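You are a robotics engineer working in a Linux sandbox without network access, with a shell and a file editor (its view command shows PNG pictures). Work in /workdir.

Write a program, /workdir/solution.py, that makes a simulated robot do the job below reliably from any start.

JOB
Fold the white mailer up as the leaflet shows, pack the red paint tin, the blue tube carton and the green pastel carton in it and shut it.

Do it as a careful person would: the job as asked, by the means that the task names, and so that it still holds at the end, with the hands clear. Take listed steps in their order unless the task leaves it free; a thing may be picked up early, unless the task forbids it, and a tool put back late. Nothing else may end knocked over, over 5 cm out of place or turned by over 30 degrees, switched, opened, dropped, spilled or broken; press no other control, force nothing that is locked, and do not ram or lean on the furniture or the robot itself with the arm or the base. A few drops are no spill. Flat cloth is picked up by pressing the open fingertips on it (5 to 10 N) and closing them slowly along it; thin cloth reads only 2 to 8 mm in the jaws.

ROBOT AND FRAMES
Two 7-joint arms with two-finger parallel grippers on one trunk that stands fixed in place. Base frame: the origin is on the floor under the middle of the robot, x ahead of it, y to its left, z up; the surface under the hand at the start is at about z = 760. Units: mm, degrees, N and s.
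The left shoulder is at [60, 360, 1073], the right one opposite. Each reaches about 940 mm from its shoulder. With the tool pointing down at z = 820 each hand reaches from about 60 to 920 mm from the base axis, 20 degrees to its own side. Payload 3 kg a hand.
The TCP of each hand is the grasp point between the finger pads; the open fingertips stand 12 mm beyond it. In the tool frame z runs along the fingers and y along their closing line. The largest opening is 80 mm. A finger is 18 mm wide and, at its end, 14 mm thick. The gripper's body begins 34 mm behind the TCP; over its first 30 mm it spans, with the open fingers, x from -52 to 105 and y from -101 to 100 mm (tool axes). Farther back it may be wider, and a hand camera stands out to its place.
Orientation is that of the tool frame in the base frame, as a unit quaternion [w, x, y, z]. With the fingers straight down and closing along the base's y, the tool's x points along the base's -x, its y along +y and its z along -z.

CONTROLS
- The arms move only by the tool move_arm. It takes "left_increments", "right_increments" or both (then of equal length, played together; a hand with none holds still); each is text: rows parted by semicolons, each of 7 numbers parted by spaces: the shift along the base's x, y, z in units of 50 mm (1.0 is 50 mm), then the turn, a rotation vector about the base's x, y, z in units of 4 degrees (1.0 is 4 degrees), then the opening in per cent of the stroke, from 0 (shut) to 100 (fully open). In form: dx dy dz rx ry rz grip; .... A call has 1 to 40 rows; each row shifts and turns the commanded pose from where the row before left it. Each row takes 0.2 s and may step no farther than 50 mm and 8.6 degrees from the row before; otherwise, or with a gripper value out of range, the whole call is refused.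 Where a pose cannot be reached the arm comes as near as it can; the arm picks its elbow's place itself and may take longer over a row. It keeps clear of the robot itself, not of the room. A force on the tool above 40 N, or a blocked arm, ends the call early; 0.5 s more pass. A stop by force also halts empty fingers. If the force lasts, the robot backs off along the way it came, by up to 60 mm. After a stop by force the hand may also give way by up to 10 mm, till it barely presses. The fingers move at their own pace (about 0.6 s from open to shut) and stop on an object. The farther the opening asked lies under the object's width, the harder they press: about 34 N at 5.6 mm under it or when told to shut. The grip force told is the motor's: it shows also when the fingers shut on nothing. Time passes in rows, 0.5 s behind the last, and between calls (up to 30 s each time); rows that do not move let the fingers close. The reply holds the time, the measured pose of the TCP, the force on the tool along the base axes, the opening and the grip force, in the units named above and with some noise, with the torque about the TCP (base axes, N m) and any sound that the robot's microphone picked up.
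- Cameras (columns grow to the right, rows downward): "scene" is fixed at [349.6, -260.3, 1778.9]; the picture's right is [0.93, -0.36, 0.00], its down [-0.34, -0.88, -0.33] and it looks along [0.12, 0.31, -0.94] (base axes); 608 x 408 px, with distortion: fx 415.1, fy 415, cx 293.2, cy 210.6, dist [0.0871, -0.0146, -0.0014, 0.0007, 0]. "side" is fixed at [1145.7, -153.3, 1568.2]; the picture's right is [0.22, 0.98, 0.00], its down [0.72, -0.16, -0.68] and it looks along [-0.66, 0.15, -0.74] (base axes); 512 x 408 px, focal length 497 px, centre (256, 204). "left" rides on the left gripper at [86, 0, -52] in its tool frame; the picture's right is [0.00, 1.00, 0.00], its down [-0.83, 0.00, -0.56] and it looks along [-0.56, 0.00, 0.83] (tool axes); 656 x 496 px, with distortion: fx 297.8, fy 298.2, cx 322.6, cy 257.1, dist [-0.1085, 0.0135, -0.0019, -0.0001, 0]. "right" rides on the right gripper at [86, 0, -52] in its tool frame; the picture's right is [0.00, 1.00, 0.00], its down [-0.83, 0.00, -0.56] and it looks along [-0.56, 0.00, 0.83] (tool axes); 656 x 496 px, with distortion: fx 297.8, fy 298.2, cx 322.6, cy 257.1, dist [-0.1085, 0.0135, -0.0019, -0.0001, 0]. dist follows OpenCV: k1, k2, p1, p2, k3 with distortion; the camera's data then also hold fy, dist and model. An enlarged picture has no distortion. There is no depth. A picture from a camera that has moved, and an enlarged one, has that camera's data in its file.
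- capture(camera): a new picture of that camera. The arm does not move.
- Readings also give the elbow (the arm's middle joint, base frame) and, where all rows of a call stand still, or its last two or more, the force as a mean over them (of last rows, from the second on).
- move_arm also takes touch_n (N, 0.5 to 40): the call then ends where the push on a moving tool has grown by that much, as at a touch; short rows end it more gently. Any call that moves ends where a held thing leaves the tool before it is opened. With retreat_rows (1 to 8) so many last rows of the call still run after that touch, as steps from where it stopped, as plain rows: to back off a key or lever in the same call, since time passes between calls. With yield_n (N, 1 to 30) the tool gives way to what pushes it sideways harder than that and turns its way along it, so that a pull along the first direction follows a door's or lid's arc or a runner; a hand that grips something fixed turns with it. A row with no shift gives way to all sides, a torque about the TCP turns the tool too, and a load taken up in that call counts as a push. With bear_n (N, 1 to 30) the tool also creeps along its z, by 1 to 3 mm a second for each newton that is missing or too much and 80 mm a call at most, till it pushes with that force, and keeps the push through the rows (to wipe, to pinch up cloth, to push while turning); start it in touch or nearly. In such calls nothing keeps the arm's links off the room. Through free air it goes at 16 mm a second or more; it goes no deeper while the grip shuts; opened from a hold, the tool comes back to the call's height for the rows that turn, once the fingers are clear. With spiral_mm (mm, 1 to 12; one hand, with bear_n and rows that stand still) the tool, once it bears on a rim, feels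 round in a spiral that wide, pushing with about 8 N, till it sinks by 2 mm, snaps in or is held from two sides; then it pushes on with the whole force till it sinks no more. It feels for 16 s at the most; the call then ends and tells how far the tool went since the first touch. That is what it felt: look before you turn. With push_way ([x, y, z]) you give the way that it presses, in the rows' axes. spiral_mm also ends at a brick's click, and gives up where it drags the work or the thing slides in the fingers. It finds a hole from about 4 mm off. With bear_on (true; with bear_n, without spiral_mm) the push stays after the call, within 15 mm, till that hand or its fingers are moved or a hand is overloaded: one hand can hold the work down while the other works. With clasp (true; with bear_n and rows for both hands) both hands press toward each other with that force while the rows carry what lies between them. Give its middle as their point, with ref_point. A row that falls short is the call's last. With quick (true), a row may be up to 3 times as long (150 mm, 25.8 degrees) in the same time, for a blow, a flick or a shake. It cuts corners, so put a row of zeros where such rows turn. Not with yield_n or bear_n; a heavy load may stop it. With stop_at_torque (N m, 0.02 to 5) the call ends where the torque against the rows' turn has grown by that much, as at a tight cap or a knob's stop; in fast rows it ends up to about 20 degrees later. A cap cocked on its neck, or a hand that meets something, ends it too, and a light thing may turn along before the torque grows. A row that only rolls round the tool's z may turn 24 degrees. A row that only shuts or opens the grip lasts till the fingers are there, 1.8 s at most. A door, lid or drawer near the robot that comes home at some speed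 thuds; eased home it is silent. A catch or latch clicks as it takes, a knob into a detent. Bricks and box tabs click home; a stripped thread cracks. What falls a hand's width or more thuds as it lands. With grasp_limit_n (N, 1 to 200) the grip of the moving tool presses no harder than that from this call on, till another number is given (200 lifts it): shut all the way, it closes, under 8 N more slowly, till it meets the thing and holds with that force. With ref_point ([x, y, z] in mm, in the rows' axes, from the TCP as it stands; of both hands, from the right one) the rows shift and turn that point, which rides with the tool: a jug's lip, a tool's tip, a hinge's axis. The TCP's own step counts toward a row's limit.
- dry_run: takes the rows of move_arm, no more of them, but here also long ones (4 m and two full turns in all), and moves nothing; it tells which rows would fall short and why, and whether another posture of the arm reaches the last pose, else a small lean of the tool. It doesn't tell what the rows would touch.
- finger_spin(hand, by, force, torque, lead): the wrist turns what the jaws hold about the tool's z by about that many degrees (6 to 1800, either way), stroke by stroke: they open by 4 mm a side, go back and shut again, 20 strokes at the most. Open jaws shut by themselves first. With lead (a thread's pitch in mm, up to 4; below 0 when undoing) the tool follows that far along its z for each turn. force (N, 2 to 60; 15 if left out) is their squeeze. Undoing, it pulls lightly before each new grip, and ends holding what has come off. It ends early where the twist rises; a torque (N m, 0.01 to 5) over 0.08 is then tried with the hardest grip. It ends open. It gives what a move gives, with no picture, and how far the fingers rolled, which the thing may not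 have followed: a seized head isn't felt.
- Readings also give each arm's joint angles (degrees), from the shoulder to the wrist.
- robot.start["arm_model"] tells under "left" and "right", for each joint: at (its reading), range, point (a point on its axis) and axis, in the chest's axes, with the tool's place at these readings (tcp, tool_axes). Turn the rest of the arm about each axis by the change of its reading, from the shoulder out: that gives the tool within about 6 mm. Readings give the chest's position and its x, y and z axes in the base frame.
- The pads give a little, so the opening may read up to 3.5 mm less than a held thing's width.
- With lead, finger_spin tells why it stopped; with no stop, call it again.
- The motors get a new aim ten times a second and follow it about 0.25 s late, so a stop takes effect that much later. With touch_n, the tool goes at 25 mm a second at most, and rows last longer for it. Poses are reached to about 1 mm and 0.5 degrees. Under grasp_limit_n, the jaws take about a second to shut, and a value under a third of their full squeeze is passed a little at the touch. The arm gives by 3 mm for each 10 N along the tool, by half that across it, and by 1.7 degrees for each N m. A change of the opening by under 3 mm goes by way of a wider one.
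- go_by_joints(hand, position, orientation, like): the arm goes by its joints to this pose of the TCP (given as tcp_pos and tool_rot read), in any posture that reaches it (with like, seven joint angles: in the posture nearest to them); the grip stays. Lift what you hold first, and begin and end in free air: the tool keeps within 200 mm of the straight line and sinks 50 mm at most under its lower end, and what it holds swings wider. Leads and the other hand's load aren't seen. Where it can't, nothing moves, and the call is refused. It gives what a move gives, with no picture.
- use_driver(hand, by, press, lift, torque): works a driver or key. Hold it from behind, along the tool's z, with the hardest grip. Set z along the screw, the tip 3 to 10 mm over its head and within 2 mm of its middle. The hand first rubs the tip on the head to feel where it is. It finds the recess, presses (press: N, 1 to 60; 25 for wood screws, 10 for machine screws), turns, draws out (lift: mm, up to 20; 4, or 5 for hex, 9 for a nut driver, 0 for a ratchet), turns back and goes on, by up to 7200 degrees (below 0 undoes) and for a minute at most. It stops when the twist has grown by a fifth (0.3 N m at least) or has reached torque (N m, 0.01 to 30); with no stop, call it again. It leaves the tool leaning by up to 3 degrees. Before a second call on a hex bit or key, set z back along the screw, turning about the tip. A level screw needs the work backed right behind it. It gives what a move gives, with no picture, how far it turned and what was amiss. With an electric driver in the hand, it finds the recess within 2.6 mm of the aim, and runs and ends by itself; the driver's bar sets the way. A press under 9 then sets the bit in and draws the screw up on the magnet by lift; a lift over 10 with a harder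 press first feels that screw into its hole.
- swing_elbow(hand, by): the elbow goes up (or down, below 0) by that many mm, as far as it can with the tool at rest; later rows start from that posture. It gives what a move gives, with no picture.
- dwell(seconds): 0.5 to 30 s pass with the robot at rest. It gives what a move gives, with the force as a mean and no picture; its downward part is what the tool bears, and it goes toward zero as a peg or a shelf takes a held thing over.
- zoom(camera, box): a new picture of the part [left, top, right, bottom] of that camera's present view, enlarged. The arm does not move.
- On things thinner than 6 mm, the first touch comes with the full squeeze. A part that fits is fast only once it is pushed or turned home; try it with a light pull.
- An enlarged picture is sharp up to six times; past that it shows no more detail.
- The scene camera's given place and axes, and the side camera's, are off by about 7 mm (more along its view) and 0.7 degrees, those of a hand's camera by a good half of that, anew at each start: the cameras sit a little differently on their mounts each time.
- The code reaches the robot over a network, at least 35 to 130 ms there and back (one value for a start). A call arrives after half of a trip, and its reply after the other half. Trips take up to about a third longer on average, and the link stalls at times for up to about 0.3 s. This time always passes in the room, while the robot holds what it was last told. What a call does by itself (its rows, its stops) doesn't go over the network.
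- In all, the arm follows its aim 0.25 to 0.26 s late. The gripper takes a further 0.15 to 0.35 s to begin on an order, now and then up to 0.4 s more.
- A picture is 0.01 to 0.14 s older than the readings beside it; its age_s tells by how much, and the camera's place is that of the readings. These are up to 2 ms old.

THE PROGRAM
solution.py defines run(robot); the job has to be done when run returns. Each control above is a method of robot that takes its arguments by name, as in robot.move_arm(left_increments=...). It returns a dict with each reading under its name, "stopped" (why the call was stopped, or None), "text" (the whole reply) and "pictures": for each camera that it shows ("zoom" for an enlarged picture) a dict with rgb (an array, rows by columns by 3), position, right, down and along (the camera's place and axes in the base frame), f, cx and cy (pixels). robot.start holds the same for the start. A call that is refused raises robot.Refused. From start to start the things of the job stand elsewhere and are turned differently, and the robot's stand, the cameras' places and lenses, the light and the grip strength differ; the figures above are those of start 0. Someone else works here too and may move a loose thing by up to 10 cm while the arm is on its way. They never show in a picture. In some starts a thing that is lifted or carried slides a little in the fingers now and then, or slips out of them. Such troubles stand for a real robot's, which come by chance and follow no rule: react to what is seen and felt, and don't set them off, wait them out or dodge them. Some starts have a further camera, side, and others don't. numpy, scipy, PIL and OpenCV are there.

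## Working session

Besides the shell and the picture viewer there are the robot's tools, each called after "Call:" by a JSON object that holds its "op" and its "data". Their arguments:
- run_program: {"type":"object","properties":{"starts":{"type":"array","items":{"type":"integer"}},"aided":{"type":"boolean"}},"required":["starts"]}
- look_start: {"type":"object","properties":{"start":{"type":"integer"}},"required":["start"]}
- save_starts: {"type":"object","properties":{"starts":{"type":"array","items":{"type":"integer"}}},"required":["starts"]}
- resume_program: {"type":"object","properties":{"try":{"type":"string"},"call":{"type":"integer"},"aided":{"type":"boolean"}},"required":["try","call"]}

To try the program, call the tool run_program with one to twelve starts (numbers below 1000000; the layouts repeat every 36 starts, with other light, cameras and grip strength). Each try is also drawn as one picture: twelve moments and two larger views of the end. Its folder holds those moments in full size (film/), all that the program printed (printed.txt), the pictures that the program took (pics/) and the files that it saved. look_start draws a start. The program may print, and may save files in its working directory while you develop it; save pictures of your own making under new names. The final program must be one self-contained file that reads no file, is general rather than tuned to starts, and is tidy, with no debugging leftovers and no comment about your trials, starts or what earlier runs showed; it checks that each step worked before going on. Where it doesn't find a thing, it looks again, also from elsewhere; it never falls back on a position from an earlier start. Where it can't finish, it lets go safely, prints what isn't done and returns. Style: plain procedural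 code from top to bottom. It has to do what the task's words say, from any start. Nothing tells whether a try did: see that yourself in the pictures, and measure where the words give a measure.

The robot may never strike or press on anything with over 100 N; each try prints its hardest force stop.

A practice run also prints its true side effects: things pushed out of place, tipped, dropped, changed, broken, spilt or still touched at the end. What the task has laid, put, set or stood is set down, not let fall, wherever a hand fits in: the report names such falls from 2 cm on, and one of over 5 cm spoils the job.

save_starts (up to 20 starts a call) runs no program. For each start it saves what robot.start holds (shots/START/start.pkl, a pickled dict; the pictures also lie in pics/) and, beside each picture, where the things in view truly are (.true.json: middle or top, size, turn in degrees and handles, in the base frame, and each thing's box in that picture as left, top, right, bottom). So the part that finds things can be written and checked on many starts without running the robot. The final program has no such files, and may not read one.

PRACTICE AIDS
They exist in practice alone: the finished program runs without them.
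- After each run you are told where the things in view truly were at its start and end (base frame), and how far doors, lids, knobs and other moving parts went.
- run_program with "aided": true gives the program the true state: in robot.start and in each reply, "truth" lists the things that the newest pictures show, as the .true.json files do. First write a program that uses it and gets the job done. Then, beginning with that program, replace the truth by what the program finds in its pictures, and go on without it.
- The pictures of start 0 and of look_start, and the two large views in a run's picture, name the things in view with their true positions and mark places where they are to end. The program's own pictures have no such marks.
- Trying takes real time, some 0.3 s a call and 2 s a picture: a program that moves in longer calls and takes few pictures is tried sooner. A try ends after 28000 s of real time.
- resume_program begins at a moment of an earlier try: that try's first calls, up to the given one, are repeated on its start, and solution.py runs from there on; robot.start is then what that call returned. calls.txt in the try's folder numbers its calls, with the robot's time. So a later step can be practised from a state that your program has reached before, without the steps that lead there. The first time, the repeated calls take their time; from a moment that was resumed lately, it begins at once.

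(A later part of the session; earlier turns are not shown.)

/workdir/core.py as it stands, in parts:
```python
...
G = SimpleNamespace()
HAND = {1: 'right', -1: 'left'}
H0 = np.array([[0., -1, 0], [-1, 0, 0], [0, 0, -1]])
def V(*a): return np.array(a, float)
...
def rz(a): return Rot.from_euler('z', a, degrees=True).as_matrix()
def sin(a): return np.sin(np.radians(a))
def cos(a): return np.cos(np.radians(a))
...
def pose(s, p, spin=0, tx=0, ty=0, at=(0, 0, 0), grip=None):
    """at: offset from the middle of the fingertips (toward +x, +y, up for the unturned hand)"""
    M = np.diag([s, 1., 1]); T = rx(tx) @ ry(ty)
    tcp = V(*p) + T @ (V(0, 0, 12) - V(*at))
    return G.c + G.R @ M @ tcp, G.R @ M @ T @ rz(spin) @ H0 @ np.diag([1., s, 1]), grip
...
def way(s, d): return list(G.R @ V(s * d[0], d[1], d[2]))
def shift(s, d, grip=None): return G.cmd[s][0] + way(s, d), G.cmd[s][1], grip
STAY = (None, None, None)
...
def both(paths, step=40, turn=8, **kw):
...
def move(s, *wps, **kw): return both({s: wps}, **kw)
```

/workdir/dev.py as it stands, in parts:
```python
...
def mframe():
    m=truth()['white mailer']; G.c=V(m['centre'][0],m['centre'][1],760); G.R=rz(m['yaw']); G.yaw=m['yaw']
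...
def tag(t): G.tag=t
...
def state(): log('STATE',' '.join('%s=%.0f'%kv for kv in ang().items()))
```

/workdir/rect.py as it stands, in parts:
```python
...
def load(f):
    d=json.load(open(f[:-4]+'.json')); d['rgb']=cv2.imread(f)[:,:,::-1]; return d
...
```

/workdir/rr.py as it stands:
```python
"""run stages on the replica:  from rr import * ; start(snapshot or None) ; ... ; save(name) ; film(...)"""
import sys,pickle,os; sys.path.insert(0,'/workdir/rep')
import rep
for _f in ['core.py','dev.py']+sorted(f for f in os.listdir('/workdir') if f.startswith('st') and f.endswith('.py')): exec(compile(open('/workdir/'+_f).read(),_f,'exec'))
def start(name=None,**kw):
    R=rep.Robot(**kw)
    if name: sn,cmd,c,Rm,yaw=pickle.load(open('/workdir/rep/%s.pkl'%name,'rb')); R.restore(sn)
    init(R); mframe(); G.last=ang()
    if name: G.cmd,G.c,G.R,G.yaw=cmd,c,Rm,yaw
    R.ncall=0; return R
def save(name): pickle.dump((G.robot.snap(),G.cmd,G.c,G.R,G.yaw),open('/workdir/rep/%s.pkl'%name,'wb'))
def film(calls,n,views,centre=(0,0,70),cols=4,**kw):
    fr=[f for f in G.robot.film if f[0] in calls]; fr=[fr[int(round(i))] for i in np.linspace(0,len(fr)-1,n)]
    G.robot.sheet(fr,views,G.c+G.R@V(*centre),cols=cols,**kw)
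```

```bash
cd /workdir; cat rep/rep.py; ls rep; nproc; free -g
```

```text
"""Home-made stand-in for the robot + mailer (dev only), built from measured geometry."""
import mujoco, numpy as np, cv2, pickle, copy
from scipy.spatial.transform import Rotation as Rot
from scipy.spatial import ConvexHull
def rect(x0,x1,y0,y1): return [(x0,y0),(x1,y0),(x1,y1),(x0,y1)]
def mir(ps,sx=1,sy=1): return [[(x*sx,y*sy) for x,y in p] for p in ps]
EAR=[[(85,59),(100,57.5),(130.5,57.3),(134.3,61),(134.3,94.5),(109.5,109),(85,110.5)]]
WING=[[(77,115.5),(85,116.5),(102,126),(115,141),(127,160),(127,193),(77,210.5)]]
TUCK=[[(-72.8,217.5),(72.8,217.5),(72.8,248.5),(69.9,259.5),(61.8,267.6),(50.8,270.5),(-50.8,270.5),(-61.8,267.6),(-69.9,259.5),(-72.8,248.5)]]
FS=[rect(83.7,88.2,-54,54),rect(79.3,83.7,-17,17),rect(79.3,83.7,39.5,54),rect(79.3,83.7,-54,-39.5)]
# name: parent, pivot, axis, crease length, polys
P={'floor':(None,(0,0),None,0,[rect(-79.3,79.3,-54,54)]+FS+mir(FS,-1)),
 'front wall':('floor',(0,-54),(-1,0,0),170,[rect(-85,-10,-112.5,-54),rect(10,85,-112.5,-54),rect(-10,10,-103,-54)]),
 'back wall':('floor',(0,54),(1,0,0),170,[rect(-85,85,54,113)]),
 'lid':('back wall',(0,113),(1,0,0),155,[rect(-77,77,113,217.5)]),
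 'tuck flap':('lid',(0,217.5),(1,0,0),146,TUCK)}
for s,n in((1,'right'),(-1,'left')):
    ax=(0,-s,0)
    P[n+' front ear']=('front wall',(85*s,-84),ax,53,mir(EAR,s,-1))
    P[n+' back ear']=('back wall',(85*s,84),ax,53,mir(EAR,s))
    P[n+' lid wing']=('lid',(77*s,163),ax,95,mir(WING,s))
    P[n+' outer wall']=('floor',(88.2*s,0),ax,108,mir([rect(88.2,147.3,-55.3,55.3)],s))
    P[n+' wall top']=(n+' outer wall',(147.3*s,0),ax,102,mir([rect(147.3,154.2,-51,51)],s))
    P[n+' inner wall']=(n+' wall top',(154.2*s,0),ax,96,mir([rect(154.2,210.3,-48,48)],s))
ITEMS={'red paint tin':((110,44,18),.09,'.8 .1 .1 1'),'blue tube carton':((82,42,17),.04,'.1 .2 .8 1'),'green pastel carton':((52,40,17),.025,'.1 .6 .2 1')}
def f(v): return ' '.join('%.6f'%x for x in np.ravel(v))
def build(mu_f=.48,mu_c=.45,mu_t=.3,rev=-20,edge=471,mat=0):
    meshes=[]
    def mesh(v):
        meshes.append('<mesh name="m%d" vertex="%s"/>'%(len(meshes),f(np.array(v)/1e3))); return 'm%d'%(len(meshes)-1)
    def box(name,lo,hi,extra=''):
        lo,hi=np.minimum(lo,hi),np.maximum(lo,hi)
        return '<geom name="%s" type="box" pos="%s" size="%s" %s/>'%(name,f((lo+hi)/2e3),f((hi-lo)/2e3),extra)
    CARD='density="170" friction="%f .005 .0001" rgba=".95 .95 .9 1"'%mu_c
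    def panel(n):
        par,pv,ax,ln,polys=P[n]; o=np.array(pv,float)
        if par is None: s='<body name="floor" pos="0 0 .7615"><joint type="free" armature="1e-4"/>'
        else: s='<body name="%s" pos="%s 0"><joint name="%s" axis="%s" range="%f 180" armature="3e-5" damping=".003" stiffness="1" solreflimit=".004 1" solimplimit=".99 .999 .001"/>'%(n,f((o-P[par][1])/1e3),n,f(ax),rev)
        for i,p in enumerate(polys):
            p=np.array(p,float)-o
            if len(p)==4: s+=box('%s#%d'%(n,i),[*p.min(0),-1.5],[*p.max(0),1.5],CARD)
            else: s+='<geom name="%s#%d" type="mesh" mesh="%s" %s/>'%(n,i,mesh([(*q,z) for q in p for z in(-1.5,1.5)]),CARD)
        if 'inner' in n:
            sg=np.sign(pv[0])
            for k in(1,-1):
                s+='<body name="%s tab%d"><joint name="%s tab%d" type="slide" axis="%d 0 0" range="-.003 0" stiffness="1500" springref=".0005" damping="3" armature=".01"/>'%(n,k,n,k,sg)
                s+=box('%s tab%d#0'%(n,k),[52*sg,18.5*k,-1.4],[58.8*sg,38*k,1.4],CARD)+'</body>'
        return s+''.join(panel(c) for c in P if P[c][0]==n)+'</body>'
    def hand(h):
        e='priority="2" friction="%f .005 .0001" rgba="%s" mass="%f"'
        s='<body name="%s" gravcomp="1"><freejoint/><inertial pos="0 0 0" mass="2" diaginertia=".01 .01 .01"/>'%h
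        s+=box(h+':body',[-20,-100,-110],[20,100,-34],e%(.5,'.7 .75 .8 1',0))+box(h+':block',[-52,-17,-80],[-20,17,-44],e%(.5,'.2 .2 .2 1',0))
        s+=box(h+':cam',[80,-13,-80],[112,13,-48],e%(.5,'.2 .2 .2 1',0))
        s+='<geom name="%s:bar" type="capsule" fromto=".02 0 -.094 .095 0 -.072" size=".007" %s/>'%(h,e%(.5,'.2 .2 .2 1',0))
        s+='<geom name="%s:wrist" type="mesh" mesh="%s" %s/>'%(h,mesh([(46*np.cos(a),46*np.sin(a),z) for a in np.arange(12)*np.pi/6 for z in(-105,-285)]),e%(.5,'.7 .75 .8 1',0))
        for k,nm in((1,'P'),(-1,'N')):
            s+='<body name="%s%s" gravcomp="1"><joint name="%s%s" type="slide" axis="0 %d 0" range="0 .04" solreflimit=".004 1" solimplimit=".99 .999 .001" damping="60" armature=".3"/><inertial pos="0 0 0" mass=".02" diaginertia="1e-5 1e-5 1e-5"/>'%(h,nm,h,nm,k)
            s+=box('%s:pad%s'%(h,nm),[-9,.3*k,-5],[9,14.5*k,12],e%(mu_f,'.35 .3 .3 1',0))+box('%s:padf%s'%(h,nm),[-8,0,-5],[8,3*k,11],e%(.9,'.35 .3 .3 1',0))
            s+='<geom name="%s:fin%s" type="mesh" mesh="%s" %s/>'%(h,nm,mesh([(x*w,y*k,z) for x in(1,-1) for w,y,z in((9,.5,-5),(9,14.5,-5),(10,26,-21),(10.5,26,-34),(10.5,2,-34))]),e%(.5,'.45 .45 .45 1',0))
            s+='</body>'
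        return s+'</body>'
    body=panel('floor')+hand('left')+hand('right')
    for n,(sz,m,c) in ITEMS.items():
        body+='<body name="%s"><freejoint/><geom name="%s#0" type="box" size="%s" mass="%f" friction=".4 .005 .0001" rgba="%s"/></body>'%(n,n,f(np.array(sz)/2e3),m,c)
    tb=box('table',[edge,-700,730],[edge+800,700,760],'priority="1" friction="%f .005 .0001" rgba=".8 .7 .5 1"'%mu_t)
    if mat: tb+=box('mat',[edge+295,-450,750],[edge+700,450,762],'priority="1" friction="%f .005 .0001" rgba=".3 .5 .3 1"'%mu_t)
    eq=''.join('<joint joint1="%sP" joint2="%sN" solref=".004 1"/>'%(h,h) for h in('left','right'))
    act=''.join('<position joint="%s%s" kp="12000" forcerange="-34 34"/>'%(h,k) for h in('left','right') for k in 'PN')
    ex=''.join('<exclude body1="%sP" body2="%sN"/>'%(h,h) for h in('left','right'))
    return mujoco.MjModel.from_xml_string('''<mujoco><option timestep=".002" integrator="implicitfast" cone="elliptic" impratio="10" noslip_iterations="3" iterations="40" tolerance="1e-7"/>
    <default><geom solref=".004 1" solimp=".99 .999 .0005"/></default><asset>%s</asset><worldbody>
    %s%s</worldbody><contact>%s</contact><equality>%s</equality><actuator>%s</actuator></mujoco>'''%(''.join(meshes),tb,body,ex,eq,act))
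def short(n): return ''.join(w[0] for w in n.split()) if ' ' in n else n
class Refused(Exception): pass
HN=('left','right')
class Robot:
    Refused=Refused
    def __init__(s,c=(560,0),yaw=-90,items=((560,380,0),(560,-330,0),(560,-420,0)),**kw):
        s.m=m=build(**kw); s.d=d=mujoco.MjData(m)
        s.J=[n for n in P if n!='floor']; s.jid=np.array([m.joint(n).id for n in s.J]); s.qa=m.jnt_qposadr[s.jid]
        s.ln=np.array([P[n][3] for n in s.J],float); s.mx=np.zeros(len(s.J)); s.rest=np.zeros(len(s.J))
        def put(b,p,q):
            a=m.jnt_qposadr[m.body(b).jntadr[0]]; d.qpos[a:a+7]=[*(np.array(p)/1e3),*q]
        yq=lambda a:[np.cos(np.radians(a)/2),0,0,np.sin(np.radians(a)/2)]
        put('floor',(*c,761.5+2*kw.get('mat',0)),yq(yaw))
        for n,it in zip(ITEMS,items): put(n,(it[0],it[1],760+ITEMS[n][0][2]/2),yq(it[2]))
        s.H={}
        for i,(h,p) in enumerate((('left',(537,256,1081)),('right',(551,-193,1064)))):
            put(h,p,(0,0,1,0)); b=m.body(h)
            for k in 'PN': d.qpos[m.joint(h+k).qposadr]=.04
            s.H[h]=dict(b=b.id,qa=m.jnt_qposadr[b.jntadr[0]],va=b.dofadr[0],p=np.array(p)/1e3,q=np.array([0,0,1.,0]),ap=np.array(p)/1e3,aq=np.array([0,0,1.,0]),g=100.,ag=100.,F=np.zeros(3),T=np.zeros(3),bear=None,i=i,lim=34.)
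        s.gn=[m.geom(i).name for i in range(m.ngeom)]
        s.film=[]; s.touch={}; s.ncall=0; s.crease(); mujoco.mj_forward(m,d); s.start=s.reply(None)
    def snap(s): return copy.deepcopy((s.d.qpos.copy(),s.d.time,s.H,s.mx,s.rest,s.ncall))
    def restore(s,st):
        q,s.d.time,s.H,s.mx,s.rest,s.ncall=copy.deepcopy(st); s.d.qpos[:]=q; s.d.qvel[:]=0; s.crease(); mujoco.mj_forward(s.m,s.d); s.start=s.reply(None)
    def crease(s):
        q=np.degrees(s.d.qpos[s.qa]); mx=np.maximum(s.mx,q)
        R=lambda a:np.interp(a,[0,14,22,50,96,114,128,139,144,180],[0,0,4,20,50,61,70,78,83,110])
        s.rest+=R(mx)-R(s.mx); s.mx=mx; a=np.maximum(mx,14)
        el=a-R(a); k=np.interp(a,[14,35,90,180],[1.38,1.35,.85,.8])/el*s.ln
        s.rest=np.minimum(s.rest,q+el)
        s.m.jnt_stiffness[s.jid]=k*1e-3*57.3; s.m.qpos_spring[s.qa]=np.radians(s.rest)
    def tick(s):
        """20 ms"""
        m,d=s.m,s.d; s.crease(); e=np.zeros(3); qi=np.zeros(4); qe=np.zeros(4); Hs=list(s.H.values())
        for H in Hs:
            if H['bear']:
                n,w=H['bear']; w=d.xmat[H['b']].reshape(3,3)[:,2] if w is None else w
                H['p']=H['p']+w*np.clip(1.0*(n+H['F']@w),-10,8)*1e-3*.02
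            H['ag']+=np.clip(H['g']-H['ag'],-3.3,3.3) 
            d.ctrl[2*H['i']:2*H['i']+2]=H['ag']*.0004-(.004 if H['ag']<.5 else 0)
            m.actuator_forcerange[2*H['i']:2*H['i']+2]=(-H['lim'],34)
        for k in range(5):
            for H in Hs:
                H['ap']+=(H['p']-H['ap'])*.033; mujoco.mju_subQuat(e,H['q'],H['aq']); mujoco.mju_quatIntegrate(H['aq'],e,.033)
                a,v=H['qa'],H['va']; R=d.xmat[H['b']].reshape(3,3); z=R[:,2]; dp=H['ap']-d.qpos[a:a+3]
                Fs=6700*dp-3400*z*(z@dp); mujoco.mju_subQuat(e,H['aq'],d.qpos[a+3:a+7])
                d.qfrc_applied[v:v+3]=Fs-150*d.qvel[v:v+3]; d.qfrc_applied[v+3:v+6]=33.8*e-.8*d.qvel[v+3:v+6]
                H['F']=H['F']*.9+.1*d.qfrc_constraint[v:v+3]; H['T']=H['T']*.9+.1*(R@d.qfrc_constraint[v+3:v+6])
            mujoco.mj_step(m,d,2)
    def contacts(s):
        o={}; fo=np.zeros(6)
        for i in range(s.d.ncon):
            c=s.d.contact[i]; a,b=s.gn[c.geom1],s.gn[c.geom2]
            if ':' not in a: a,b=b,a
            if ':' not in a: continue
            mujoco.mj_contactForce(s.m,s.d,i,fo); k=a[0]+a[a.index(':'):]+'>'+short(b.split('#')[0]); o[k]=o.get(k,0)+fo[0]
        return o
    def note(s):
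        for k,v in s.contacts().items(): s.touch[k]=max(s.touch.get(k,0),v)
    def frame(s): s.film.append((s.ncall,s.d.time,s.d.qpos.copy()))
    def wait(s,t):
        for k in range(int(t/.02)):
            s.tick()
            if k%3==0: s.note()
        s.frame()
    def dwell(s,seconds): s.ncall+=1; s.wait(seconds); return s.reply(None)
    def move_arm(s,left_increments=None,right_increments=None,touch_n=None,bear_n=None,push_way=None,bear_on=False,grasp_limit_n=None,quick=False):
        s.ncall+=1
        rows={h:np.array([[float(x) for x in r.split()] for r in t.split(';')]) for h,t in zip(HN,(left_increments,right_increments)) if t}
        n=len(next(iter(rows.values()))); stopped=None
        for h,r in rows.items():
            if n>40 or len(r)!=n or np.linalg.norm(r[:,:3],axis=1).max()>1.001 or np.linalg.norm(r[:,3:6],axis=1).max()>(6 if np.abs(r[:,3:5]).max()<1e-3 else 2.151): raise Refused('rows')
            H=s.H[h]; H['bear']=(bear_n,None if push_way is None else np.array(push_way)/np.linalg.norm(push_way)) if bear_n else None
            if grasp_limit_n: H['lim']=min(34,grasp_limit_n)
        F0={h:s.H[h]['F'].copy() for h in rows}
        for i in range(n):
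            k=10
            if touch_n: k=max(10,int(max(np.linalg.norm(r[i,:3]) for r in rows.values())*100))
            if all(np.abs(r[i,:6]).max()==0 for r in rows.values()): k=max(k,int(max(abs(r[i,6]-s.H[h]['ag']) for h,r in rows.items())/3.3)+(10 if any(r[i,6]!=s.H[h]['g'] for h,r in rows.items()) else 0))
            for j in range(k):
                for h,r in rows.items():
                    H=s.H[h]; H['p']=H['p']+r[i,:3]*.05/k; H['g']=r[i,6]
                    q=np.zeros(4); rv=np.radians(r[i,3:6]*4/k); a=np.linalg.norm(rv)
                    if a>0: mujoco.mju_axisAngle2Quat(q,rv/a,a); o=np.zeros(4); mujoco.mju_mulQuat(o,q,H['q']); H['q']=o
                s.tick()
                if j%3==0: s.note()
                for h in rows:
                    if np.linalg.norm(s.H[h]['F'])>40: stopped='force'
                    elif touch_n and np.linalg.norm(s.H[h]['F']-F0[h])>touch_n: stopped='touch'
                if stopped: break
            s.frame()
            if stopped:
                for h in rows:
                    H=s.H[h]; a=H['qa']; H['p']=s.d.qpos[a:a+3].copy(); H['q']=s.d.qpos[a+3:a+7].copy(); H['bear']=None
                break
        s.wait(.5)
        if not bear_on:
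            for h in rows: s.H[h]['bear']=None
        return s.reply(stopped)
    def reply(s,stopped):
        m,d=s.m,s.d; r=dict(stopped=stopped,text='',t=d.time,pictures={}); T=[]
        for h,H in s.H.items():
            a=H['qa']; r[h+'_tcp_pos']=list(d.qpos[a:a+3]*1e3); r[h+'_tool_rot']=list(d.qpos[a+3:a+7]); r[h+'_wrist_force']=list(H['F']); r[h+'_torque']=list(H['T'])
            r[h+'_gripper_width']=float(sum(d.qpos[m.joint(h+k).qposadr[0]] for k in 'PN')*1e3); r[h+'_finger_force']=float(abs(d.actuator_force[2*H['i']]))
        for b,n in [('floor','white mailer')]+[(n,n) for n in ITEMS]:
            R=d.body(b).xmat.reshape(3,3); T.append(dict(name=n,centre=list(d.body(b).xpos*1e3),yaw=np.degrees(np.arctan2(R[1,0],R[0,0])),tilt=np.degrees(np.arccos(min(1,R[2,2])))))
        for n,q in zip(s.J,np.degrees(d.qpos[s.qa])): T.append(dict(name='white mailer '+n,now=q))
        r['truth']=T; return r
    # ---- drawing
    def faces(s):
        if hasattr(s,'FC'): return s.FC
        m=s.m; s.FC=[]
            t=m.geom_type[g]; z=m.geom_size[g]
            if t==0: continue
            if t==7: k=m.geom_dataid[g]; v=m.mesh_vert[m.mesh_vertadr[k]:][:m.mesh_vertnum[k]].astype(float)
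            else:
                if t==3: z=np.array([z[0],z[0],z[1]])
                v=np.array([(a,b,c) for a in(-1,1) for b in(-1,1) for c in(-1,1)])*z
            hull=ConvexHull(v); fs=[]
            for e in hull.equations:
                if any(np.abs(e[:3]-x[0]).max()<2e-3 and abs(e[3]-x[2])<1e-5 for x in fs): continue
                q=v[np.abs(v@e[:3]+e[3])<2e-5]; c=q.mean(0); u=q[0]-c; w=np.cross(e[:3],u); fs.append((e[:3],q[np.argsort(np.arctan2((q-c)@w,(q-c)@u))],e[3]))
            s.FC.append((g,fs))
        return s.FC
    def draw(s,qpos,az,el,centre,scale=1.,size=(400,330),hide=()):
        """az=0 looks along base +x (as the robot does); centre in base mm; scale px/mm"""
        m=s.m; d=s.__dict__.setdefault('d2',mujoco.MjData(m)); d.qpos[:]=qpos; mujoco.mj_kinematics(m,d)
        a,e=np.radians(az),np.radians(el); fw=np.array([np.cos(a)*np.cos(e),np.sin(a)*np.cos(e),-np.sin(e)]); rt=np.array([np.sin(a),-np.cos(a),0]); C=np.stack([rt,np.cross(fw,rt),fw])
        w,h=size; im=np.full((h,w,3),(190,170,150),np.uint8); Z=np.full((h,w),1e9,np.float32); li=np.array([.35,.5,.8])
        pass
        for g,fs in s.faces():
            if any(x in s.gn[g] for x in hide): continue
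            R=d.geom_xmat[g].reshape(3,3); p=d.geom_xpos[g]; col=m.geom_rgba[g,2::-1]*255
            if s.gn[g].startswith('left:'): col=col*(1,.9,.7)
            for n,q,_ in fs:
                nw=R@n; nc=C@nw
                if nc[2]>-1e-3: continue
                u=((q@R.T+p)*1e3-centre)@C.T*scale+(w/2,h/2,0)
                x0,y0=np.maximum(np.floor(u[:,:2].min(0)).astype(int)-1,0); x1,y1=np.minimum(np.ceil(u[:,:2].max(0)).astype(int)+2,(w,h))
                if x1<=x0 or y1<=y0: continue
                mk=np.zeros((y1-y0,x1-x0),np.uint8); pts=np.round((u[:,:2]-(x0,y0))*16).astype(np.int32)
                cv2.fillConvexPoly(mk,pts,1,8,4); cv2.polylines(mk,[pts],True,2,1,8,4)
                z=np.clip(u[0,2]-(nc[0]*(np.arange(x0,x1)-u[0,0])[None]+nc[1]*(np.arange(y0,y1)-u[0,1])[:,None])/nc[2],u[:,2].min(),u[:,2].max())-(mk==2)*.5
                ok=(mk>0)&(z<Z[y0:y1,x0:x1]); Z[y0:y1,x0:x1][ok]=z[ok]; c=col*(.72+.28*(nw@li))
                im[y0:y1,x0:x1][ok]=c; im[y0:y1,x0:x1][ok&(mk==2)]=c*.5
        return im
    def sheet(s,frames,views,centre,cols=4,out='/workdir/v/o.png',**kw):
        ims=[]
        for n,t,q in frames:
            for v in views:
                im=s.draw(q,*v,np.array(centre,float),**kw); cv2.putText(im,'#%d %.1f'%(n,t),(3,14),0,.5,(0,0,160),1); im[:,-1]=0; im[-1]=0; ims.append(im)
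        ims+=[ims[0]*0]*(-len(ims)%cols)
        cv2.imwrite(out,np.vstack([np.hstack(ims[i:i+cols]) for i in range(0,len(ims),cols)]))
if __name__=='__main__':
    import time
    r=Robot(); t=time.time(); r.dwell(2); print(time.time()-t,r.m.body_subtreemass[1],r.d.ncon)
    r.move_arm(left_increments=';'.join(['0 -.4 -.6 0 0 0 50']*8)); print(r.reply(None)['left_tcp_pos'],time.time()-t)
    r.sheet(r.film[-1:],[(0,35),(90,0),(0,89.9)],(600,0,850),cols=3,scale=.8); print(time.time()-t)
B.pkl
E1.pkl
F.pkl
rep.py
2
               total        used        free      shared  buff/cache   available
Mem:               3           0           3           0           0           3
Swap:              0           0           0
```

View /workdir/start0/pics/000_scene.png

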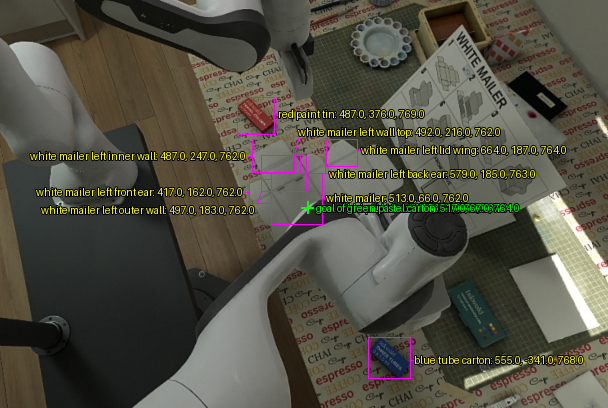

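```bash
cd /workdir; cat rect.py; cat v1.py; cat vw.py; cat tbl_.py | cut -c1-300; cat tl.py; ls runs; ls runs/* | head -30; ls shots/3 shots/3/pics; python3 -c "
import json;d=json.load(open('shots/3/pics/000_scene.true.json'));print(json.dumps(d)[:3500])"
```

```text
import json,glob,cv2,numpy as np
from lib import *
def load(f):
    d=json.load(open(f[:-4]+'.json')); d['rgb']=cv2.imread(f)[:,:,::-1]; return d
def proj(p,X):
    X=X-np.array(p['position']); x=X@np.array(p['right']); y=X@np.array(p['down']); z=X@np.array(p['along'])
    x=x/z;y=y/z
    if 'dist' in p:
        k1,k2,p1,p2,k3=p['dist']; r=x*x+y*y; s=1+k1*r+k2*r*r+k3*r**3
        x,y=x*s+2*p1*x*y+p2*(r+2*x*x),y*s+p1*(r+2*y*y)+2*p2*x*y
    return np.stack([p['cx']+p['f']*x,p['cy']+p.get('fy',p['f'])*y],-1)
if __name__=='__main__':
    G.c=V(513,66,760);G.R=rz(-82)
    s=4; xs=np.arange(-230,230,1/s); ys=np.arange(290,-130,-1/s)
    X,Y=np.meshgrid(xs,ys); P=np.stack([X,Y,X*0+4],-1)@G.R.T+G.c
    out=np.zeros(X.shape+(3,),np.uint8)
    for f in ['runs/005_start0/pics/002_left.png']+sorted(glob.glob('runs/005_start0/pics/*zoom.png')):
        p=load(f); uv=proj(p,P).astype(np.float32); m=(uv[...,0]>1)&(uv[...,0]<654)&(uv[...,1]>1)&(uv[...,1]<494)
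        out[m]=cv2.remap(p['rgb'][:,:,::-1].copy(),uv[...,0],uv[...,1],cv2.INTER_CUBIC)[m]
    cv2.imwrite('v/rect_raw.png',out)
    o=out.copy()
    for x in range(-220,230,20): cv2.line(o,((x+230)*s,0),((x+230)*s,1680),(255,0,0),1); cv2.putText(o,str(x),((x+230)*s+2,14),0,.5,(0,0,255),2)
    for y in range(-120,290,20): cv2.line(o,(0,(290-y)*s),(1840,(290-y)*s),(255,0,0),1); cv2.putText(o,str(y),(2,(290-y)*s-2),0,.5,(0,0,255),2)
    cv2.imwrite('v/o.png',o)
    hsv=cv2.cvtColor(cv2.GaussianBlur(out,(5,5),0),cv2.COLOR_BGR2LAB)
    m=((hsv[...,2]<135)&(hsv[...,0]>110)&(hsv[...,1]<132)).astype(np.uint8); m=cv2.morphologyEx(m,cv2.MORPH_OPEN,np.ones((7,7),np.uint8))
    cs,_=cv2.findContours(m,cv2.RETR_LIST,cv2.CHAIN_APPROX_NONE); c=max(cs,key=len); a=cv2.approxPolyDP(c,2.5,True)[:,0]
    print([(round(u/s-230,1),round(290-v/s,1)) for u,v in a.tolist()])
from rect import *
import sys
ims=[]
for s in map(int,sys.argv[1:]):
    p=load(f'shots/{s}/pics/000_side.png'); q=load(f'shots/{s}/pics/000_scene.png')
    xs=np.arange(1150,250,-3.); ys=np.arange(700,-700,-3.); Y,X=np.meshgrid(ys,xs); P=np.stack([X,Y,0*X+761],-1)
    uv=proj(q,P).astype(np.float32); o=cv2.remap(q['rgb'][:,:,::-1].copy(),uv[...,0],uv[...,1],cv2.INTER_LINEAR)
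    o=np.clip(o*(110/o.mean()),0,255).astype(np.uint8)
    for x in range(300,1150,100): cv2.putText(o,'-%d'%x,(0,int((1150-x)/3)+4),0,.35,(0,255,255),1)
    for y in range(-600,700,200): cv2.putText(o,'|%d'%y,(int((700-y)/3)-2,296),0,.35,(0,255,255),1)
    cv2.putText(o,str(s),(430,16),0,.6,(0,0,255),2); ims.append(o)
cv2.imwrite('v/o.png',np.vstack([np.hstack(ims[i:i+4]) for i in range(0,len(ims),4)]))
import sys,glob,cv2,numpy as np,os
# vw.py run pattern cols scale  -> v/o.png
run=sorted(glob.glob('runs/%s*'%sys.argv[1]))[-1] if sys.argv[1]!='last' else sorted(glob.glob('runs/*'),key=os.path.getmtime)[-1]
pats=sys.argv[2].split(','); cols=int(sys.argv[3]); sc=float(sys.argv[4]) if len(sys.argv)>4 else 1
fs=sorted(set(f for p in pats for f in glob.glob(run+'/pics/'+p+'.png') if not os.path.basename(f).startswith('000')))
if len(sys.argv)>5:
    a,b=map(int,sys.argv[5].split(':')); fs=fs[a:b]
ims=[]
W,H=int(656*sc),int(496*sc)
for f in fs:
    im=cv2.imread(f); s=min(W/im.shape[1],H/im.shape[0]); im=cv2.resize(im,None,fx=s,fy=s,interpolation=cv2.INTER_AREA if s<1 else cv2.INTER_CUBIC)
    g=np.percentile(im,98); im=np.clip(im*(min(2.0,230/max(g,1))),0,255).astype(np.uint8)
    t=np.zeros((H,W,3),np.uint8); t[:im.shape[0],:im.shape[1]]=im[:H,:W]
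    cv2.putText(t,os.path.basename(f)[:-4],(4,16),0,0.55,(0,255,255),2); ims.append(t)
while len(ims)%cols: ims.append(ims[0]*0)
cv2.imwrite('v/o.png',np.vstack([np.hstack(ims[i:i+cols]) for i in range(0,len(ims),cols)])); print(run,len(fs))
STARTS={(488.9, 300.2, 1031.3): 3, (504.9, 273.6, 1025.2): 75, (491.8, 336.0, 1088.6): 39, (535.6, 287.8, 1038.0): 23, (662.8, 33.4, 1039.1): 33, (406.9, 56.2, 1061.7): 8, (605.1, 145.5, 1063.8): 5, (607.0, 240.8, 1065.4): 17, (626.1, 210.7, 1024.0): 35, (490.4, 236.0, 1050.0): 147, (587.0, 193.3, 1
def which(robot): return STARTS.get(tuple(robot.start["left_tcp_pos"]))
import json,glob,pickle
for s in range(36):
    th={}
    for f in glob.glob(f'shots/{s}/pics/*.true.json'):
        for t in json.load(open(f))['things']: th[t['name']]=t
    st=pickle.load(open(f'shots/{s}/start.pkl','rb'))
    o=f'{s:2d} '
    for n in ['white mailer','red paint tin','blue tube carton','green pastel carton']:
        t=th.get(n)
        o+= f"{n[:3]} {[int(x) for x in t['centre']]} {[int(x) for x in t['size']]} {t['yaw']:.0f} | " if t else n[:3]+' none | '
    print(o, list(st['pictures'])[3:], len(th))
003_start3
004_start3
005_start0
006_start0
007_start0
008_start0
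008_start27
009_start0
010_start0
011_start3
012_start3
013_start3
015_start111
015_start3
015_start39
015_start75
016_start39
017_start1
017_start12
017_start13
017_start3
018_start13
018_start3
019_start13
019_start3
020_start3
020_start39
020_start75
runs/003_start3:
calls.txt
film
film.png
pics
printed.txt
solution.py

runs/004_start3:
calls.txt
film
film.png
pics
printed.txt
solution.py

runs/005_start0:
calls.txt
film
film.png
pics
printed.txt
solution.py

runs/006_start0:
calls.txt
film
film.png
pics
printed.txt
shots/3:
pics
start.pkl

shots/3/pics:
000_left.json
000_left.png
000_left.true.json
000_right.json
000_right.png
000_right.true.json
000_scene.json
000_scene.png
000_scene.true.json
000_side.json
000_side.png
000_side.true.json
{"time_s": 0.0, "things": [{"name": "white mailer", "centre": [639.0, 137.0, 763.0], "size": [176.0, 108.0, 3.0], "yaw": 167.0, "tilt": 1, "foot_top_z": [761.0, 765.0], "box": [277, 172, 353, 257]}, {"name": "red paint tin", "centre": [583.0, 538.0, 769.0], "size": [110.0, 44.0, 18.0], "yaw": 55.0, "tilt": 0, "foot_top_z": [760.0, 778.0], "box": [125, 167, 146, 193]}, {"name": "white mailer inside", "top": [638.0, 133.0, 764.0], "size": [132.0, 81.0], "yaw": 167.0}, {"name": "blue tube carton", "centre": [557.0, -331.0, 768.0], "size": [82.0, 42.0, 17.0], "yaw": 46.0, "tilt": 0, "foot_top_z": [760.0, 777.0], "box": [498, 294, 532, 323]}, {"name": "green pastel carton", "centre": [642.0, -192.0, 768.0], "size": [52.0, 40.0, 17.0], "yaw": 151.0, "tilt": 0, "foot_top_z": [760.0, 777.0]}, {"name": "white mailer tuck flap", "centre": [583.0, -100.0, 762.0], "handles": [[579.0, -118.0, 762.0]], "moves": "turns", "axis": [-0.97, 0.23, -0.01], "pivot": [589.0, -75.0, 762.0], "now": -0.0, "shut_open": [90.0, 0.0], "box": [384, 232, 430, 294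]}, {"name": "white mailer left lid wing", "centre": [697.0, -47.0, 763.0], "handles": [[715.0, -62.0, 764.0]], "moves": "turns", "axis": [-0.23, -0.97, 0.0], "pivot": [677.0, -40.0, 763.0], "now": 0.0, "shut_open": [90.0, 0.0], "box": [374, 200, 413, 228]}, {"name": "white mailer lid", "centre": [601.0, -24.0, 763.0], "moves": "turns", "axis": [-0.97, 0.23, -0.01], "pivot": [613.0, 27.0, 763.0], "now": -0.0, "shut_open": [90.0, 0.0], "box": [343, 208, 414, 288]}, {"name": "white mailer right front ear", "centre": [552.0, 242.0, 762.0], "handles": [[534.0, 242.0, 762.0]], "moves": "turns", "axis": [0.23, 0.97, 0.0], "pivot": [576.0, 239.0, 762.0], "now": -0.0, "shut_open": [90.0, 0.0], "box": [255, 222, 276, 250]}, {"name": "white mailer right inner wall", "centre": [461.0, 179.0, 762.0], "handles": [[440.0, 184.0, 762.0]], "moves": "turns", "axis": [0.23, 0.97, 0.0], "pivot": [489.0, 172.0, 762.0], "now": 0.1, "shut_open": [90.0, 0.0], "box": [253, 260, 303, 302]}, {"name": "white mailer right lid wing", "centre": [505.0, -2.0, 762.0], "handles": [[483.0, -8.0, 762.0]], "moves": "turns", "axis": [0.23, 0.97, 0.0], "pivot": [527.0, -5.0, 762.0], "now": 0.1, "shut_open": [90.0, 0.0], "box": [342, 266, 380, 302]}, {"name": "white mailer left back ear", "centre": [726.0, 32.0, 764.0], "handles": [[745.0, 32.0, 764.0]], "moves": "turns", "axis": [-0.23, -0.97, 0.0], "pivot": [703.0, 36.0, 763.0], "now": 0.0, "shut_open": [90.0, 0.0], "box": [354, 178, 378, 205]}, {"name": "white mailer right wall top", "centre": [492.0, 172.0, 762.0], "moves": "turns", "axis": [0.23, 0.97, 0.0], "pivot": [496.0, 171.0, 762.0], "now": 0.1, "shut_open": [90.0, 0.0], "box": [264, 257, 304, 281]}, {"name": "white mailer back wall", "centre": [620.0, 56.0, 763.0], "moves": "turns", "axis": [-0.97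, 0.23, -0.01], "pivot": [627.0, 85.0, 763.0], "now": -0.0, "shut_open": [90.0, 0.0], "box": [318, 194, 374, 268]}, {"name": "white mailer right outer wall", "centre": [524.0, 164.0, 762.0], "moves": "turns", "axis": [0.23, 0.97, 0.0], "pivot": [553.0, 157.0, 762.0], "now": 0.2, "shut_open": [90.0, 0.0], "box": [263, 235, 318, 280]}, {"name": "watercolour set lid", "centre": [835.0, -275.0, 779.0], "handles": [[799.0, -278.0, 777.0]], "moves": "turns", "axis": [-0.07, 1.0, 0.0], "pivot": [869.0, -273.0, 774.0], "now": -0.0, "shut_open": [0.0, 184.0], "box": [476, 162, 498, 183]}]}
```

```bash
cd /workdir; cat > tl2.py <<'E'
import json,glob,pickle,numpy as np
L={}
for s in range(36):
    th={}
    for f in glob.glob(f'shots/{s}/pics/*.true.json'):
        for t in json.load(open(f))['things']: th[t['name']]=t
    w=th.get('watercolour set'); e=w['centre'][0]-420 if w else (th['watercolour set lid']['centre'][0]-420 if 'watercolour set lid' in th else np.nan)
    o=f'{s:2d} e{e:.0f} '; L[s]=dict(edge=e)
    for n in ['white mailer','red paint tin','blue tube carton','green pastel carton']:
        t=th.get(n); L[s][n]=t
        o+= f"{t['centre'][0]-e:.0f},{t['centre'][1]:.0f},{t['yaw']:.0f}|" if t else '-|'
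    if t:=th.get('watercolour set'): o+=f" w{t['centre'][1]:.0f}"
    print(o, end='\n' if s%2 else '    ')
    if s in(0,3): names=set(th)
pickle.dump(L,open('layouts.pkl','wb'))
print([n for n in names if 'mailer' not in n])
E
python3 tl2.py; python3 v1.py 0 1 13 27; cat runs/020_start3/calls.txt | tail -3 | cut -c1-200
```

```text
 0 enan nan,66,-82|nan,376,-70|nan,-341,-64|nan,-187,-100|     1 e314 138,85,-53|165,394,157|90,-209,-29|236,-384,176|
 2 enan nan,-17,-121|nan,269,0|nan,-457,-168|nan,-338,148|     3 e415 224,137,167|168,538,55|142,-331,46|227,-192,151|
 4 enan nan,79,-106|nan,469,-141|nan,-309,108|nan,-251,73|     5 enan nan,-23,-56|nan,426,42|nan,-257,50|nan,-392,17|
 6 enan nan,-128,-113|nan,225,160|nan,-376,116|nan,-499,14|     7 enan nan,-37,-64|nan,279,-41|nan,-388,-180|nan,-197,124|
 8 enan nan,-182,-30|nan,191,-37|nan,-389,-176|nan,-416,103|     9 e414 124,44,-95|138,452,-18|36,-335,-105|172,-369,-138|
10 e364 162,62,-95|221,387,145|132,-300,-87|229,-251,107|    11 enan nan,-32,-100|nan,306,-39|nan,-315,154|nan,-230,-17|
12 enan nan,77,153|nan,270,122|nan,-239,166|nan,-289,-163|    13 e465 265,-18,100|90,280,-167|187,-274,170|242,-358,-3|
14 enan nan,-26,-88|nan,322,17|nan,-224,128|nan,-346,22|    15 enan nan,-79,64|nan,326,-161|nan,-318,-27|nan,-365,165|
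16 e314 232,57,-31|102,517,-173|238,-134,-24|112,-140,103|    17 enan nan,66,-69|nan,445,-125|nan,-346,173|nan,-214,-133|
18 enan nan,-25,-41|nan,390,167|nan,-216,25|nan,-241,162|    19 enan nan,100,-58|nan,535,-32|nan,-167,85|nan,-206,152|
20 enan nan,165,-43|nan,418,-147|nan,-312,124|nan,-266,-46|    21 enan nan,137,-82|nan,492,27|nan,-132,-21|nan,-219,56|
22 e414 127,84,-102|194,398,-53|89,-311,-47|219,-176,174|    23 enan nan,88,-71|nan,423,-80|nan,-274,114|nan,-121,-53|
24 enan nan,-24,-82|nan,250,87|nan,-334,76|nan,-328,87|    25 e364 121,31,-126|100,255,115|88,-254,-120|177,-373,7|
26 enan nan,6,-151|nan,418,-71|nan,-422,-129|nan,-305,40|    27 enan nan,0,-82|nan,374,-153|nan,-275,155|nan,-214,173|
28 e364 231,13,47|219,303,-57|153,-254,87|256,-414,124|    29 enan nan,-130,-73|nan,245,74|nan,-440,-48|nan,-438,-108|
30 enan nan,30,-75|nan,329,164|nan,-174,52|nan,-348,-126|    31 enan nan,22,130|nan,285,-74|nan,-366,-157|nan,-242,-80|
32 enan nan,98,-57|nan,409,113|nan,-151,-111|nan,-281,101|    33 enan nan,-141,-79|nan,203,2|nan,-410,-153|nan,-464,-89|
34 enan nan,-60,-65|nan,210,37|nan,-403,-139|nan,-499,-38|    35 enan nan,-18,-144|nan,255,-143|nan,-276,-86|nan,-330,-68|
['green pastel carton', 'red paint tin', 'blue tube carton', 'watercolour set lid']
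26 54.9 s move_arm
27 56.0 s move_arm
28 56.1 s capture
```

View /workdir/v/o.png

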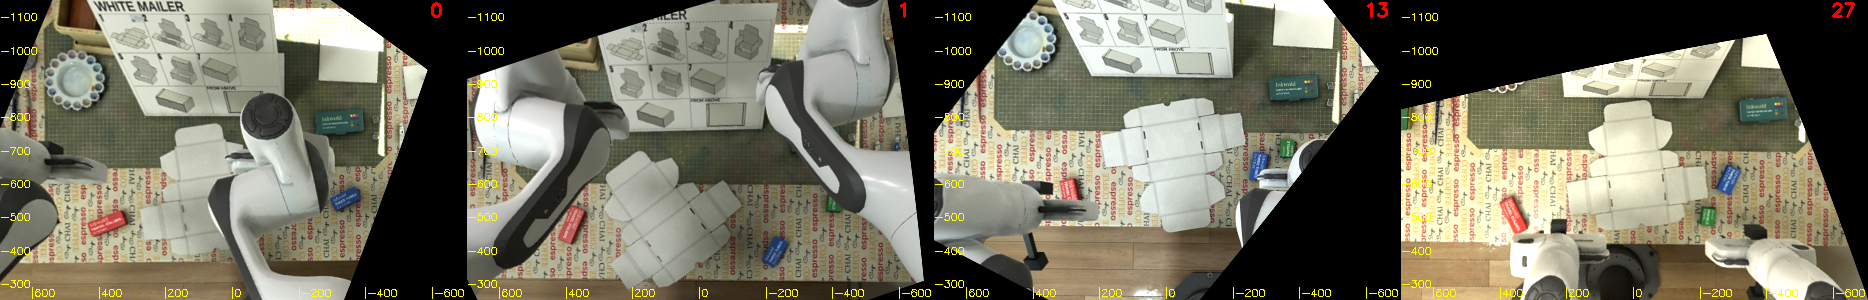

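```bash
cd /workdir; cp st1.py old_st1.py.txt; cat > st0.py <<'E'
DOWN = np.diag([-1., 1, -1])
PAIRS = [((-180, 0), (180, 0)), ((-180, -25), (100, 175)), ((-110, -82), (100, 175)), ((-55, -85), (40, 245)), ((-30, -85), (-30, 245)),
         ((180, -25), (-100, 175)), ((110, -82), (-100, 175)), ((55, -85), (-40, 245))]
def wrap(a): return (a + 180) % 360 - 180
def slide(goal, turn):
    """Both hands press on the flat blank and carry its middle to goal, turning it."""
    mid = V(0, 55, 0); start = G.c + G.R @ mid
    half = rz(turn / 2) @ G.R
    pair = max(PAIRS, key=lambda p: abs((half @ V(*(V(*p[0]) - p[1]), 0))[1]) / np.linalg.norm(V(*p[0]) - p[1]))
    pair = sorted((V(*p, 0) - mid for p in pair), key=lambda p: (half @ p)[1])
    spot = dict(zip((1, -1), pair))
    def at(s, k, z): return start + (goal - start) * k + rz(turn * k) @ G.R @ spot[s] + V(0, 0, 12 + z), DOWN, 0
    G.quiet=True; both({s: [at(s, 0, 110)] for s in HAND})
    both({s: [at(s, 0, 9)] for s in HAND})
    push = dict(bear_n=6, push_way=[0, 0, -1])
    both({s: [STAY] * 7 for s in HAND}, **push)
    n = 2 + int((np.linalg.norm(goal - start) + 3.3 * abs(turn)) / 4)
    for ks in np.array_split(np.arange(1, n + 1), 1 + n // 39):
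        if both({s: [at(s, k / n, G.cmd[s][0][2] - 772) for k in ks] for s in HAND}, **push): break
    G.quiet=False; both({s: [(G.cmd[s][0] + V(0, 0, 110), None, None)] for s in HAND})
def drag(edge, ymid):
    for k in range(6):
        mframe(); turn = wrap(-90 - G.yaw); n = int(np.ceil(abs(turn) / 62))
        if abs(turn) < 4 and abs(G.c[0] - edge - 87) < 8: return True
        slide(V(edge + (142 if n <= 1 else 190), ymid, 760), turn / max(n, 1))
E
cat > st1.py <<'E'
def press(s, f=20, n=7):
    move(s, *[STAY] * n, bear_n=f, push_way=[0, 0, -1], bear_on=True)

def meet_edge(s, d, f):
    move(s, shift(s, (0, 0, -16)), step=4, touch_n=2)
    move(s, shift(s, (0, 0, .4)))
    move(s, *[STAY] * 6, bear_n=f, push_way=way(s, d))

def arc_up(s, d, length, a0, a1, give=0):
    a = np.linspace(a0, a1, 2 + int((a1 - a0) / 4))[1:]
    r = length - give * np.minimum(1, (a - a0) / 18)
    return [shift(s, V(*d) * u + V(0, 0, z)) for u, z in zip(length * cos(a0) - r * cos(a), r * sin(a) - length * sin(a0))]

def point(s, at):
    """where the commanded hand has the point at (as in pose, for spin 0)"""
    p, R, _ = G.cmd[s]
    return G.R.T @ (p + R @ np.diag([1., s, 1]) @ H0.T @ (V(*at) - (0, 0, 12)) - G.c) * (s, 1, 1)

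def front_wall():
    tag('F')
    def at(y, z, lean, up=0): return pose(-1, (50, y, z), tx=lean, at=(0, 9, up), grip=0)
    both({1: [pose(1, (78, 25, 130), 90, grip=80), pose(1, (78, 25, 60), 180), pose(1, (78, 25, 8), 180)],
          -1: [at(-123, 70, 12), at(-123, 1, 12, 13)]})
    press(1, 22)
    d = V(0, 1, 0); push = dict(bear_n=7, push_way=way(-1, d))
    move(-1, *[STAY] * 6, **push)
    move(-1, *arc_up(-1, d, 58.5, 0, 40), step=4, **push)
    move(-1, *[at(*k) for k in ((-83, 42, 15), (-69, 44, 18), (-53, 43, 18), (-36, 36, 18), (-24, 30, 18), (-19, 23, 18))], step=7)
    move(-1, at(-31, 35, 18), at(-90, 35, 18), at(-100, 90, 10), step=20)

def hold_side(s):
    move(s, pose(s, (170, -17, 110), 90, ty=25, at=(9, 0, 0), grip=40), pose(s, (145, -17, 8), 90, ty=25, at=(9, 0, 0)))
    press(s, 20)

def back_wall():
    tag('B')
    def at(p, spin, lean, roll, up=0): return pose(1, p, spin, -lean, roll, at=rz(spin) @ (29.5, -9, up), grip=30)
    move(1, shift(1, (0, 0, 90)), pose(1, (100, 150, 120), 90, grip=30), at((15, 284, 70), 4, 0, 0))
    mframe()
    hold_side(-1)
    move(1, at((15, 284, 8), 4, 0, 0))
    d = V(0, -1, 0); push = dict(bear_n=4, push_way=way(1, d))
    meet_edge(1, d, 4)
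    p = point(1, (29.5, -9, 0))
    move(1, at(p, 4, 0, 20), at(p + (0, -4, 17), -2, 0, 20, 18), turn=3, **push)
    edge = point(1, (29.5, -9, 18))[1] + 1
    def rim(a, spin, lean, roll, up): return at((15, 54 + (edge - 54) * cos(a), 1.5 + (edge - 54) * sin(a)), spin, lean, roll, up)
    move(1, rim(5, -2, 10, 20, 18), rim(8, -2, 18, 14, 18), rim(14, -2, 22, 6, 17), rim(20, 0, 24, 0, 15), rim(28, 2, 24, 0, 13), rim(36, 2, 22, 0, 13), rim(45, 2, 18, 0, 14), rim(55, 2, 12, 0, 16), step=10, turn=4)
    arc = [pose(1, (-20, 54 + r * cos(a), 1.5 + r * sin(a)), at=(0, -9, 0), tx=b, grip=0) for a, r, b in ((60, 203, -10), (70, 202, -5), (80, 200, 0), (90, 200, 0), (100, 198, 0), (110, 195, 0), (120, 190, 0), (130, 185, 0), (140, 180, 0), (146, 180, 0))]
    move(1, *arc, step=15)
    move(1, *arc[-2:1:-1], pose(1, (-20, 150, 215)), pose(1, (-20, 160, 260)), step=25)
E
cat > t1.py <<'E'
from rr import *
for mu in (.5,.75):
    start(c=(452,60),edge=365,mat=1,mu_f=mu,mu_t=.35); front_wall(); n=G.n; back_wall(); state()
save('B')
film(range(n+7,n+10),12,[(90,5)],(0,130,90),scale=.8)
E
python3 t1.py | cut -c1-200
```

```text
#1 t6 F (0 0 0)0/0 |  | r(78.0 25.0 8.3) F(0.0 0.0 0.0) l(50.0 -129.1 -13.6) F(-0.0 0.0 0.0)
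#2 t8  (0 0 0)0/0 |  | r(78.0 25.0 3.0) F(0.0 0.0 22.5)
#3 t9  (0 0 0)0/0 |  | l(50.1 -118.7 -13.5) F(0.3 -3.5 -0.0)
#4 t12  (0 1 0)0/0 | fw=40 | l(50.3 -104.9 24.3) F(1.8 -6.5 0.2)
#5 t16  (0 1 0)-1/0 | fw=147 lfe=-4 rfe=-4 | l(50.0 -28.3 21.5) F(-0.2 -3.6 3.6)
#6 t17  (0 2 0)-1/0 | fw=85 lfe=-0 rfe=-0 | l(50.0 -108.7 88.2) F(0.0 -0.0 0.0)
#7 t23 B (0 2 0)-1/0 |  | r(-15.0 290.8 70.2) F(0.0 0.0 0.0)
#8 t27  (0 0 0)0/0 |  | l(137.0 -16.9 12.2) F(0.0 -0.0 0.0)
#9 t28  (0 0 0)0/0 |  | l(137.1 -16.9 6.7) F(-5.5 0.0 20.6)
#10 t29  (0 0 0)0/0 |  | r(-15.1 290.9 8.5) F(0.0 0.0 0.0)
#11 t30  (0 0 0)0/0 |  | r(-15.1 290.9 2.0) F(-0.0 -0.0 0.1) STOP touch
#12 t31  (-1 0 0)0/0 |  | r(-15.1 290.9 2.4) F(-0.0 -0.0 0.0)
#13 t33  (-1 0 0)0/0 |  | r(-15.1 284.6 2.4) F(-0.0 -0.0 0.0)
#14 t35  (-1 -1 0)0/0 |  | r(-18.2 279.4 12.5) F(2.2 4.3 -0.0)
#15 t41  (-1 -7 0)-2/0 | bw=46 lid=11 tf=4 | r(-14.9 182.8 160.8) F(-0.4 1.0 -0.5) r:padN>tf:12
#16 t47  (1 -9 3)-4/2 | bw=126 llw=-20 low=-9 lwt=6 lid=30 rbe=-3 row=2 | r(-20.0 -85.4 103.2) F(0.4 3.3 3.1)
#17 t51  (2 -9 0)-4/0 | bw=70 llw=-7 low=-0 lwt=0 lid=8 rbe=-0 row=-0 tf=-0 | r(-20.0 160.2 259.7) F(0.0 0.0 -0.0)
STATE bw=70 fw=85 lbe=-0 lfe=-0 liw=-0 llw=-7 low=-0 lwt=0 lid=8 rbe=-0 rfe=-0 riw=0 rlw=-0 row=-0 rwt=-0 tf=-0
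#1 t6 F (0 0 0)0/0 |  | r(78.0 25.0 8.3) F(0.0 0.0 0.0) l(50.0 -129.1 -13.6) F(-0.0 0.0 0.0)
#2 t8  (0 0 0)0/0 |  | r(78.0 25.0 3.0) F(0.0 0.0 22.5)
#3 t9  (0 0 0)0/0 |  | l(50.1 -118.7 -13.5) F(0.3 -3.4 -0.0)
#4 t12  (0 1 0)0/0 | fw=40 | l(50.3 -105.0 24.3) F(2.0 -6.5 0.2)
#5 t16  (0 1 0)0/0 | fw=147 lfe=-4 rfe=-4 | l(50.0 -28.6 21.6) F(-0.2 -5.4 3.7)
#6 t17  (0 1 0)-1/0 | fw=85 lfe=-0 rfe=-0 | l(50.0 -108.7 88.2) F(0.0 -0.0 0.0)
#7 t23 B (0 1 0)-1/0 |  | r(-15.0 290.8 70.2) F(0.0 0.0 0.0)
#8 t27  (0 0 0)0/0 |  | l(137.0 -16.9 12.2) F(0.0 -0.0 0.0)
#9 t28  (0 0 0)0/0 |  | l(137.1 -16.9 6.7) F(-5.5 0.0 20.6)
#10 t29  (0 0 0)0/0 |  | r(-15.1 290.9 8.5) F(0.0 0.0 0.0)
#11 t30  (0 0 0)0/0 |  | r(-15.1 290.9 2.0) F(-0.0 -0.0 0.1) STOP touch
#12 t31  (-1 0 0)0/0 |  | r(-15.1 290.9 2.4) F(-0.0 -0.0 0.0)
#13 t33  (-1 0 0)0/0 |  | r(-15.1 284.6 2.4) F(-0.0 -0.0 0.0)
#14 t35  (-2 0 0)0/0 |  | r(-17.9 280.5 12.6) F(3.8 5.2 -0.1) r:padN>tf:12
#15 t41  (-2 -7 0)-2/0 | lid=7 | r(-14.8 183.4 161.7) F(-0.0 0.0 0.0) r:padN>tf:18
#16 t47  (-2 -7 0)-2/0 |  | r(-20.0 -85.6 102.2) F(-0.0 0.0 0.0)
#17 t51  (-2 -7 0)-2/0 |  | r(-20.0 160.5 259.7) F(-0.0 0.0 0.0)
STATE bw=-0 fw=85 lbe=0 lfe=-0 liw=-0 llw=-0 low=-0 lwt=0 lid=7 rbe=-0 rfe=-0 riw=0 rlw=-0 row=-0 rwt=0 tf=-0
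```

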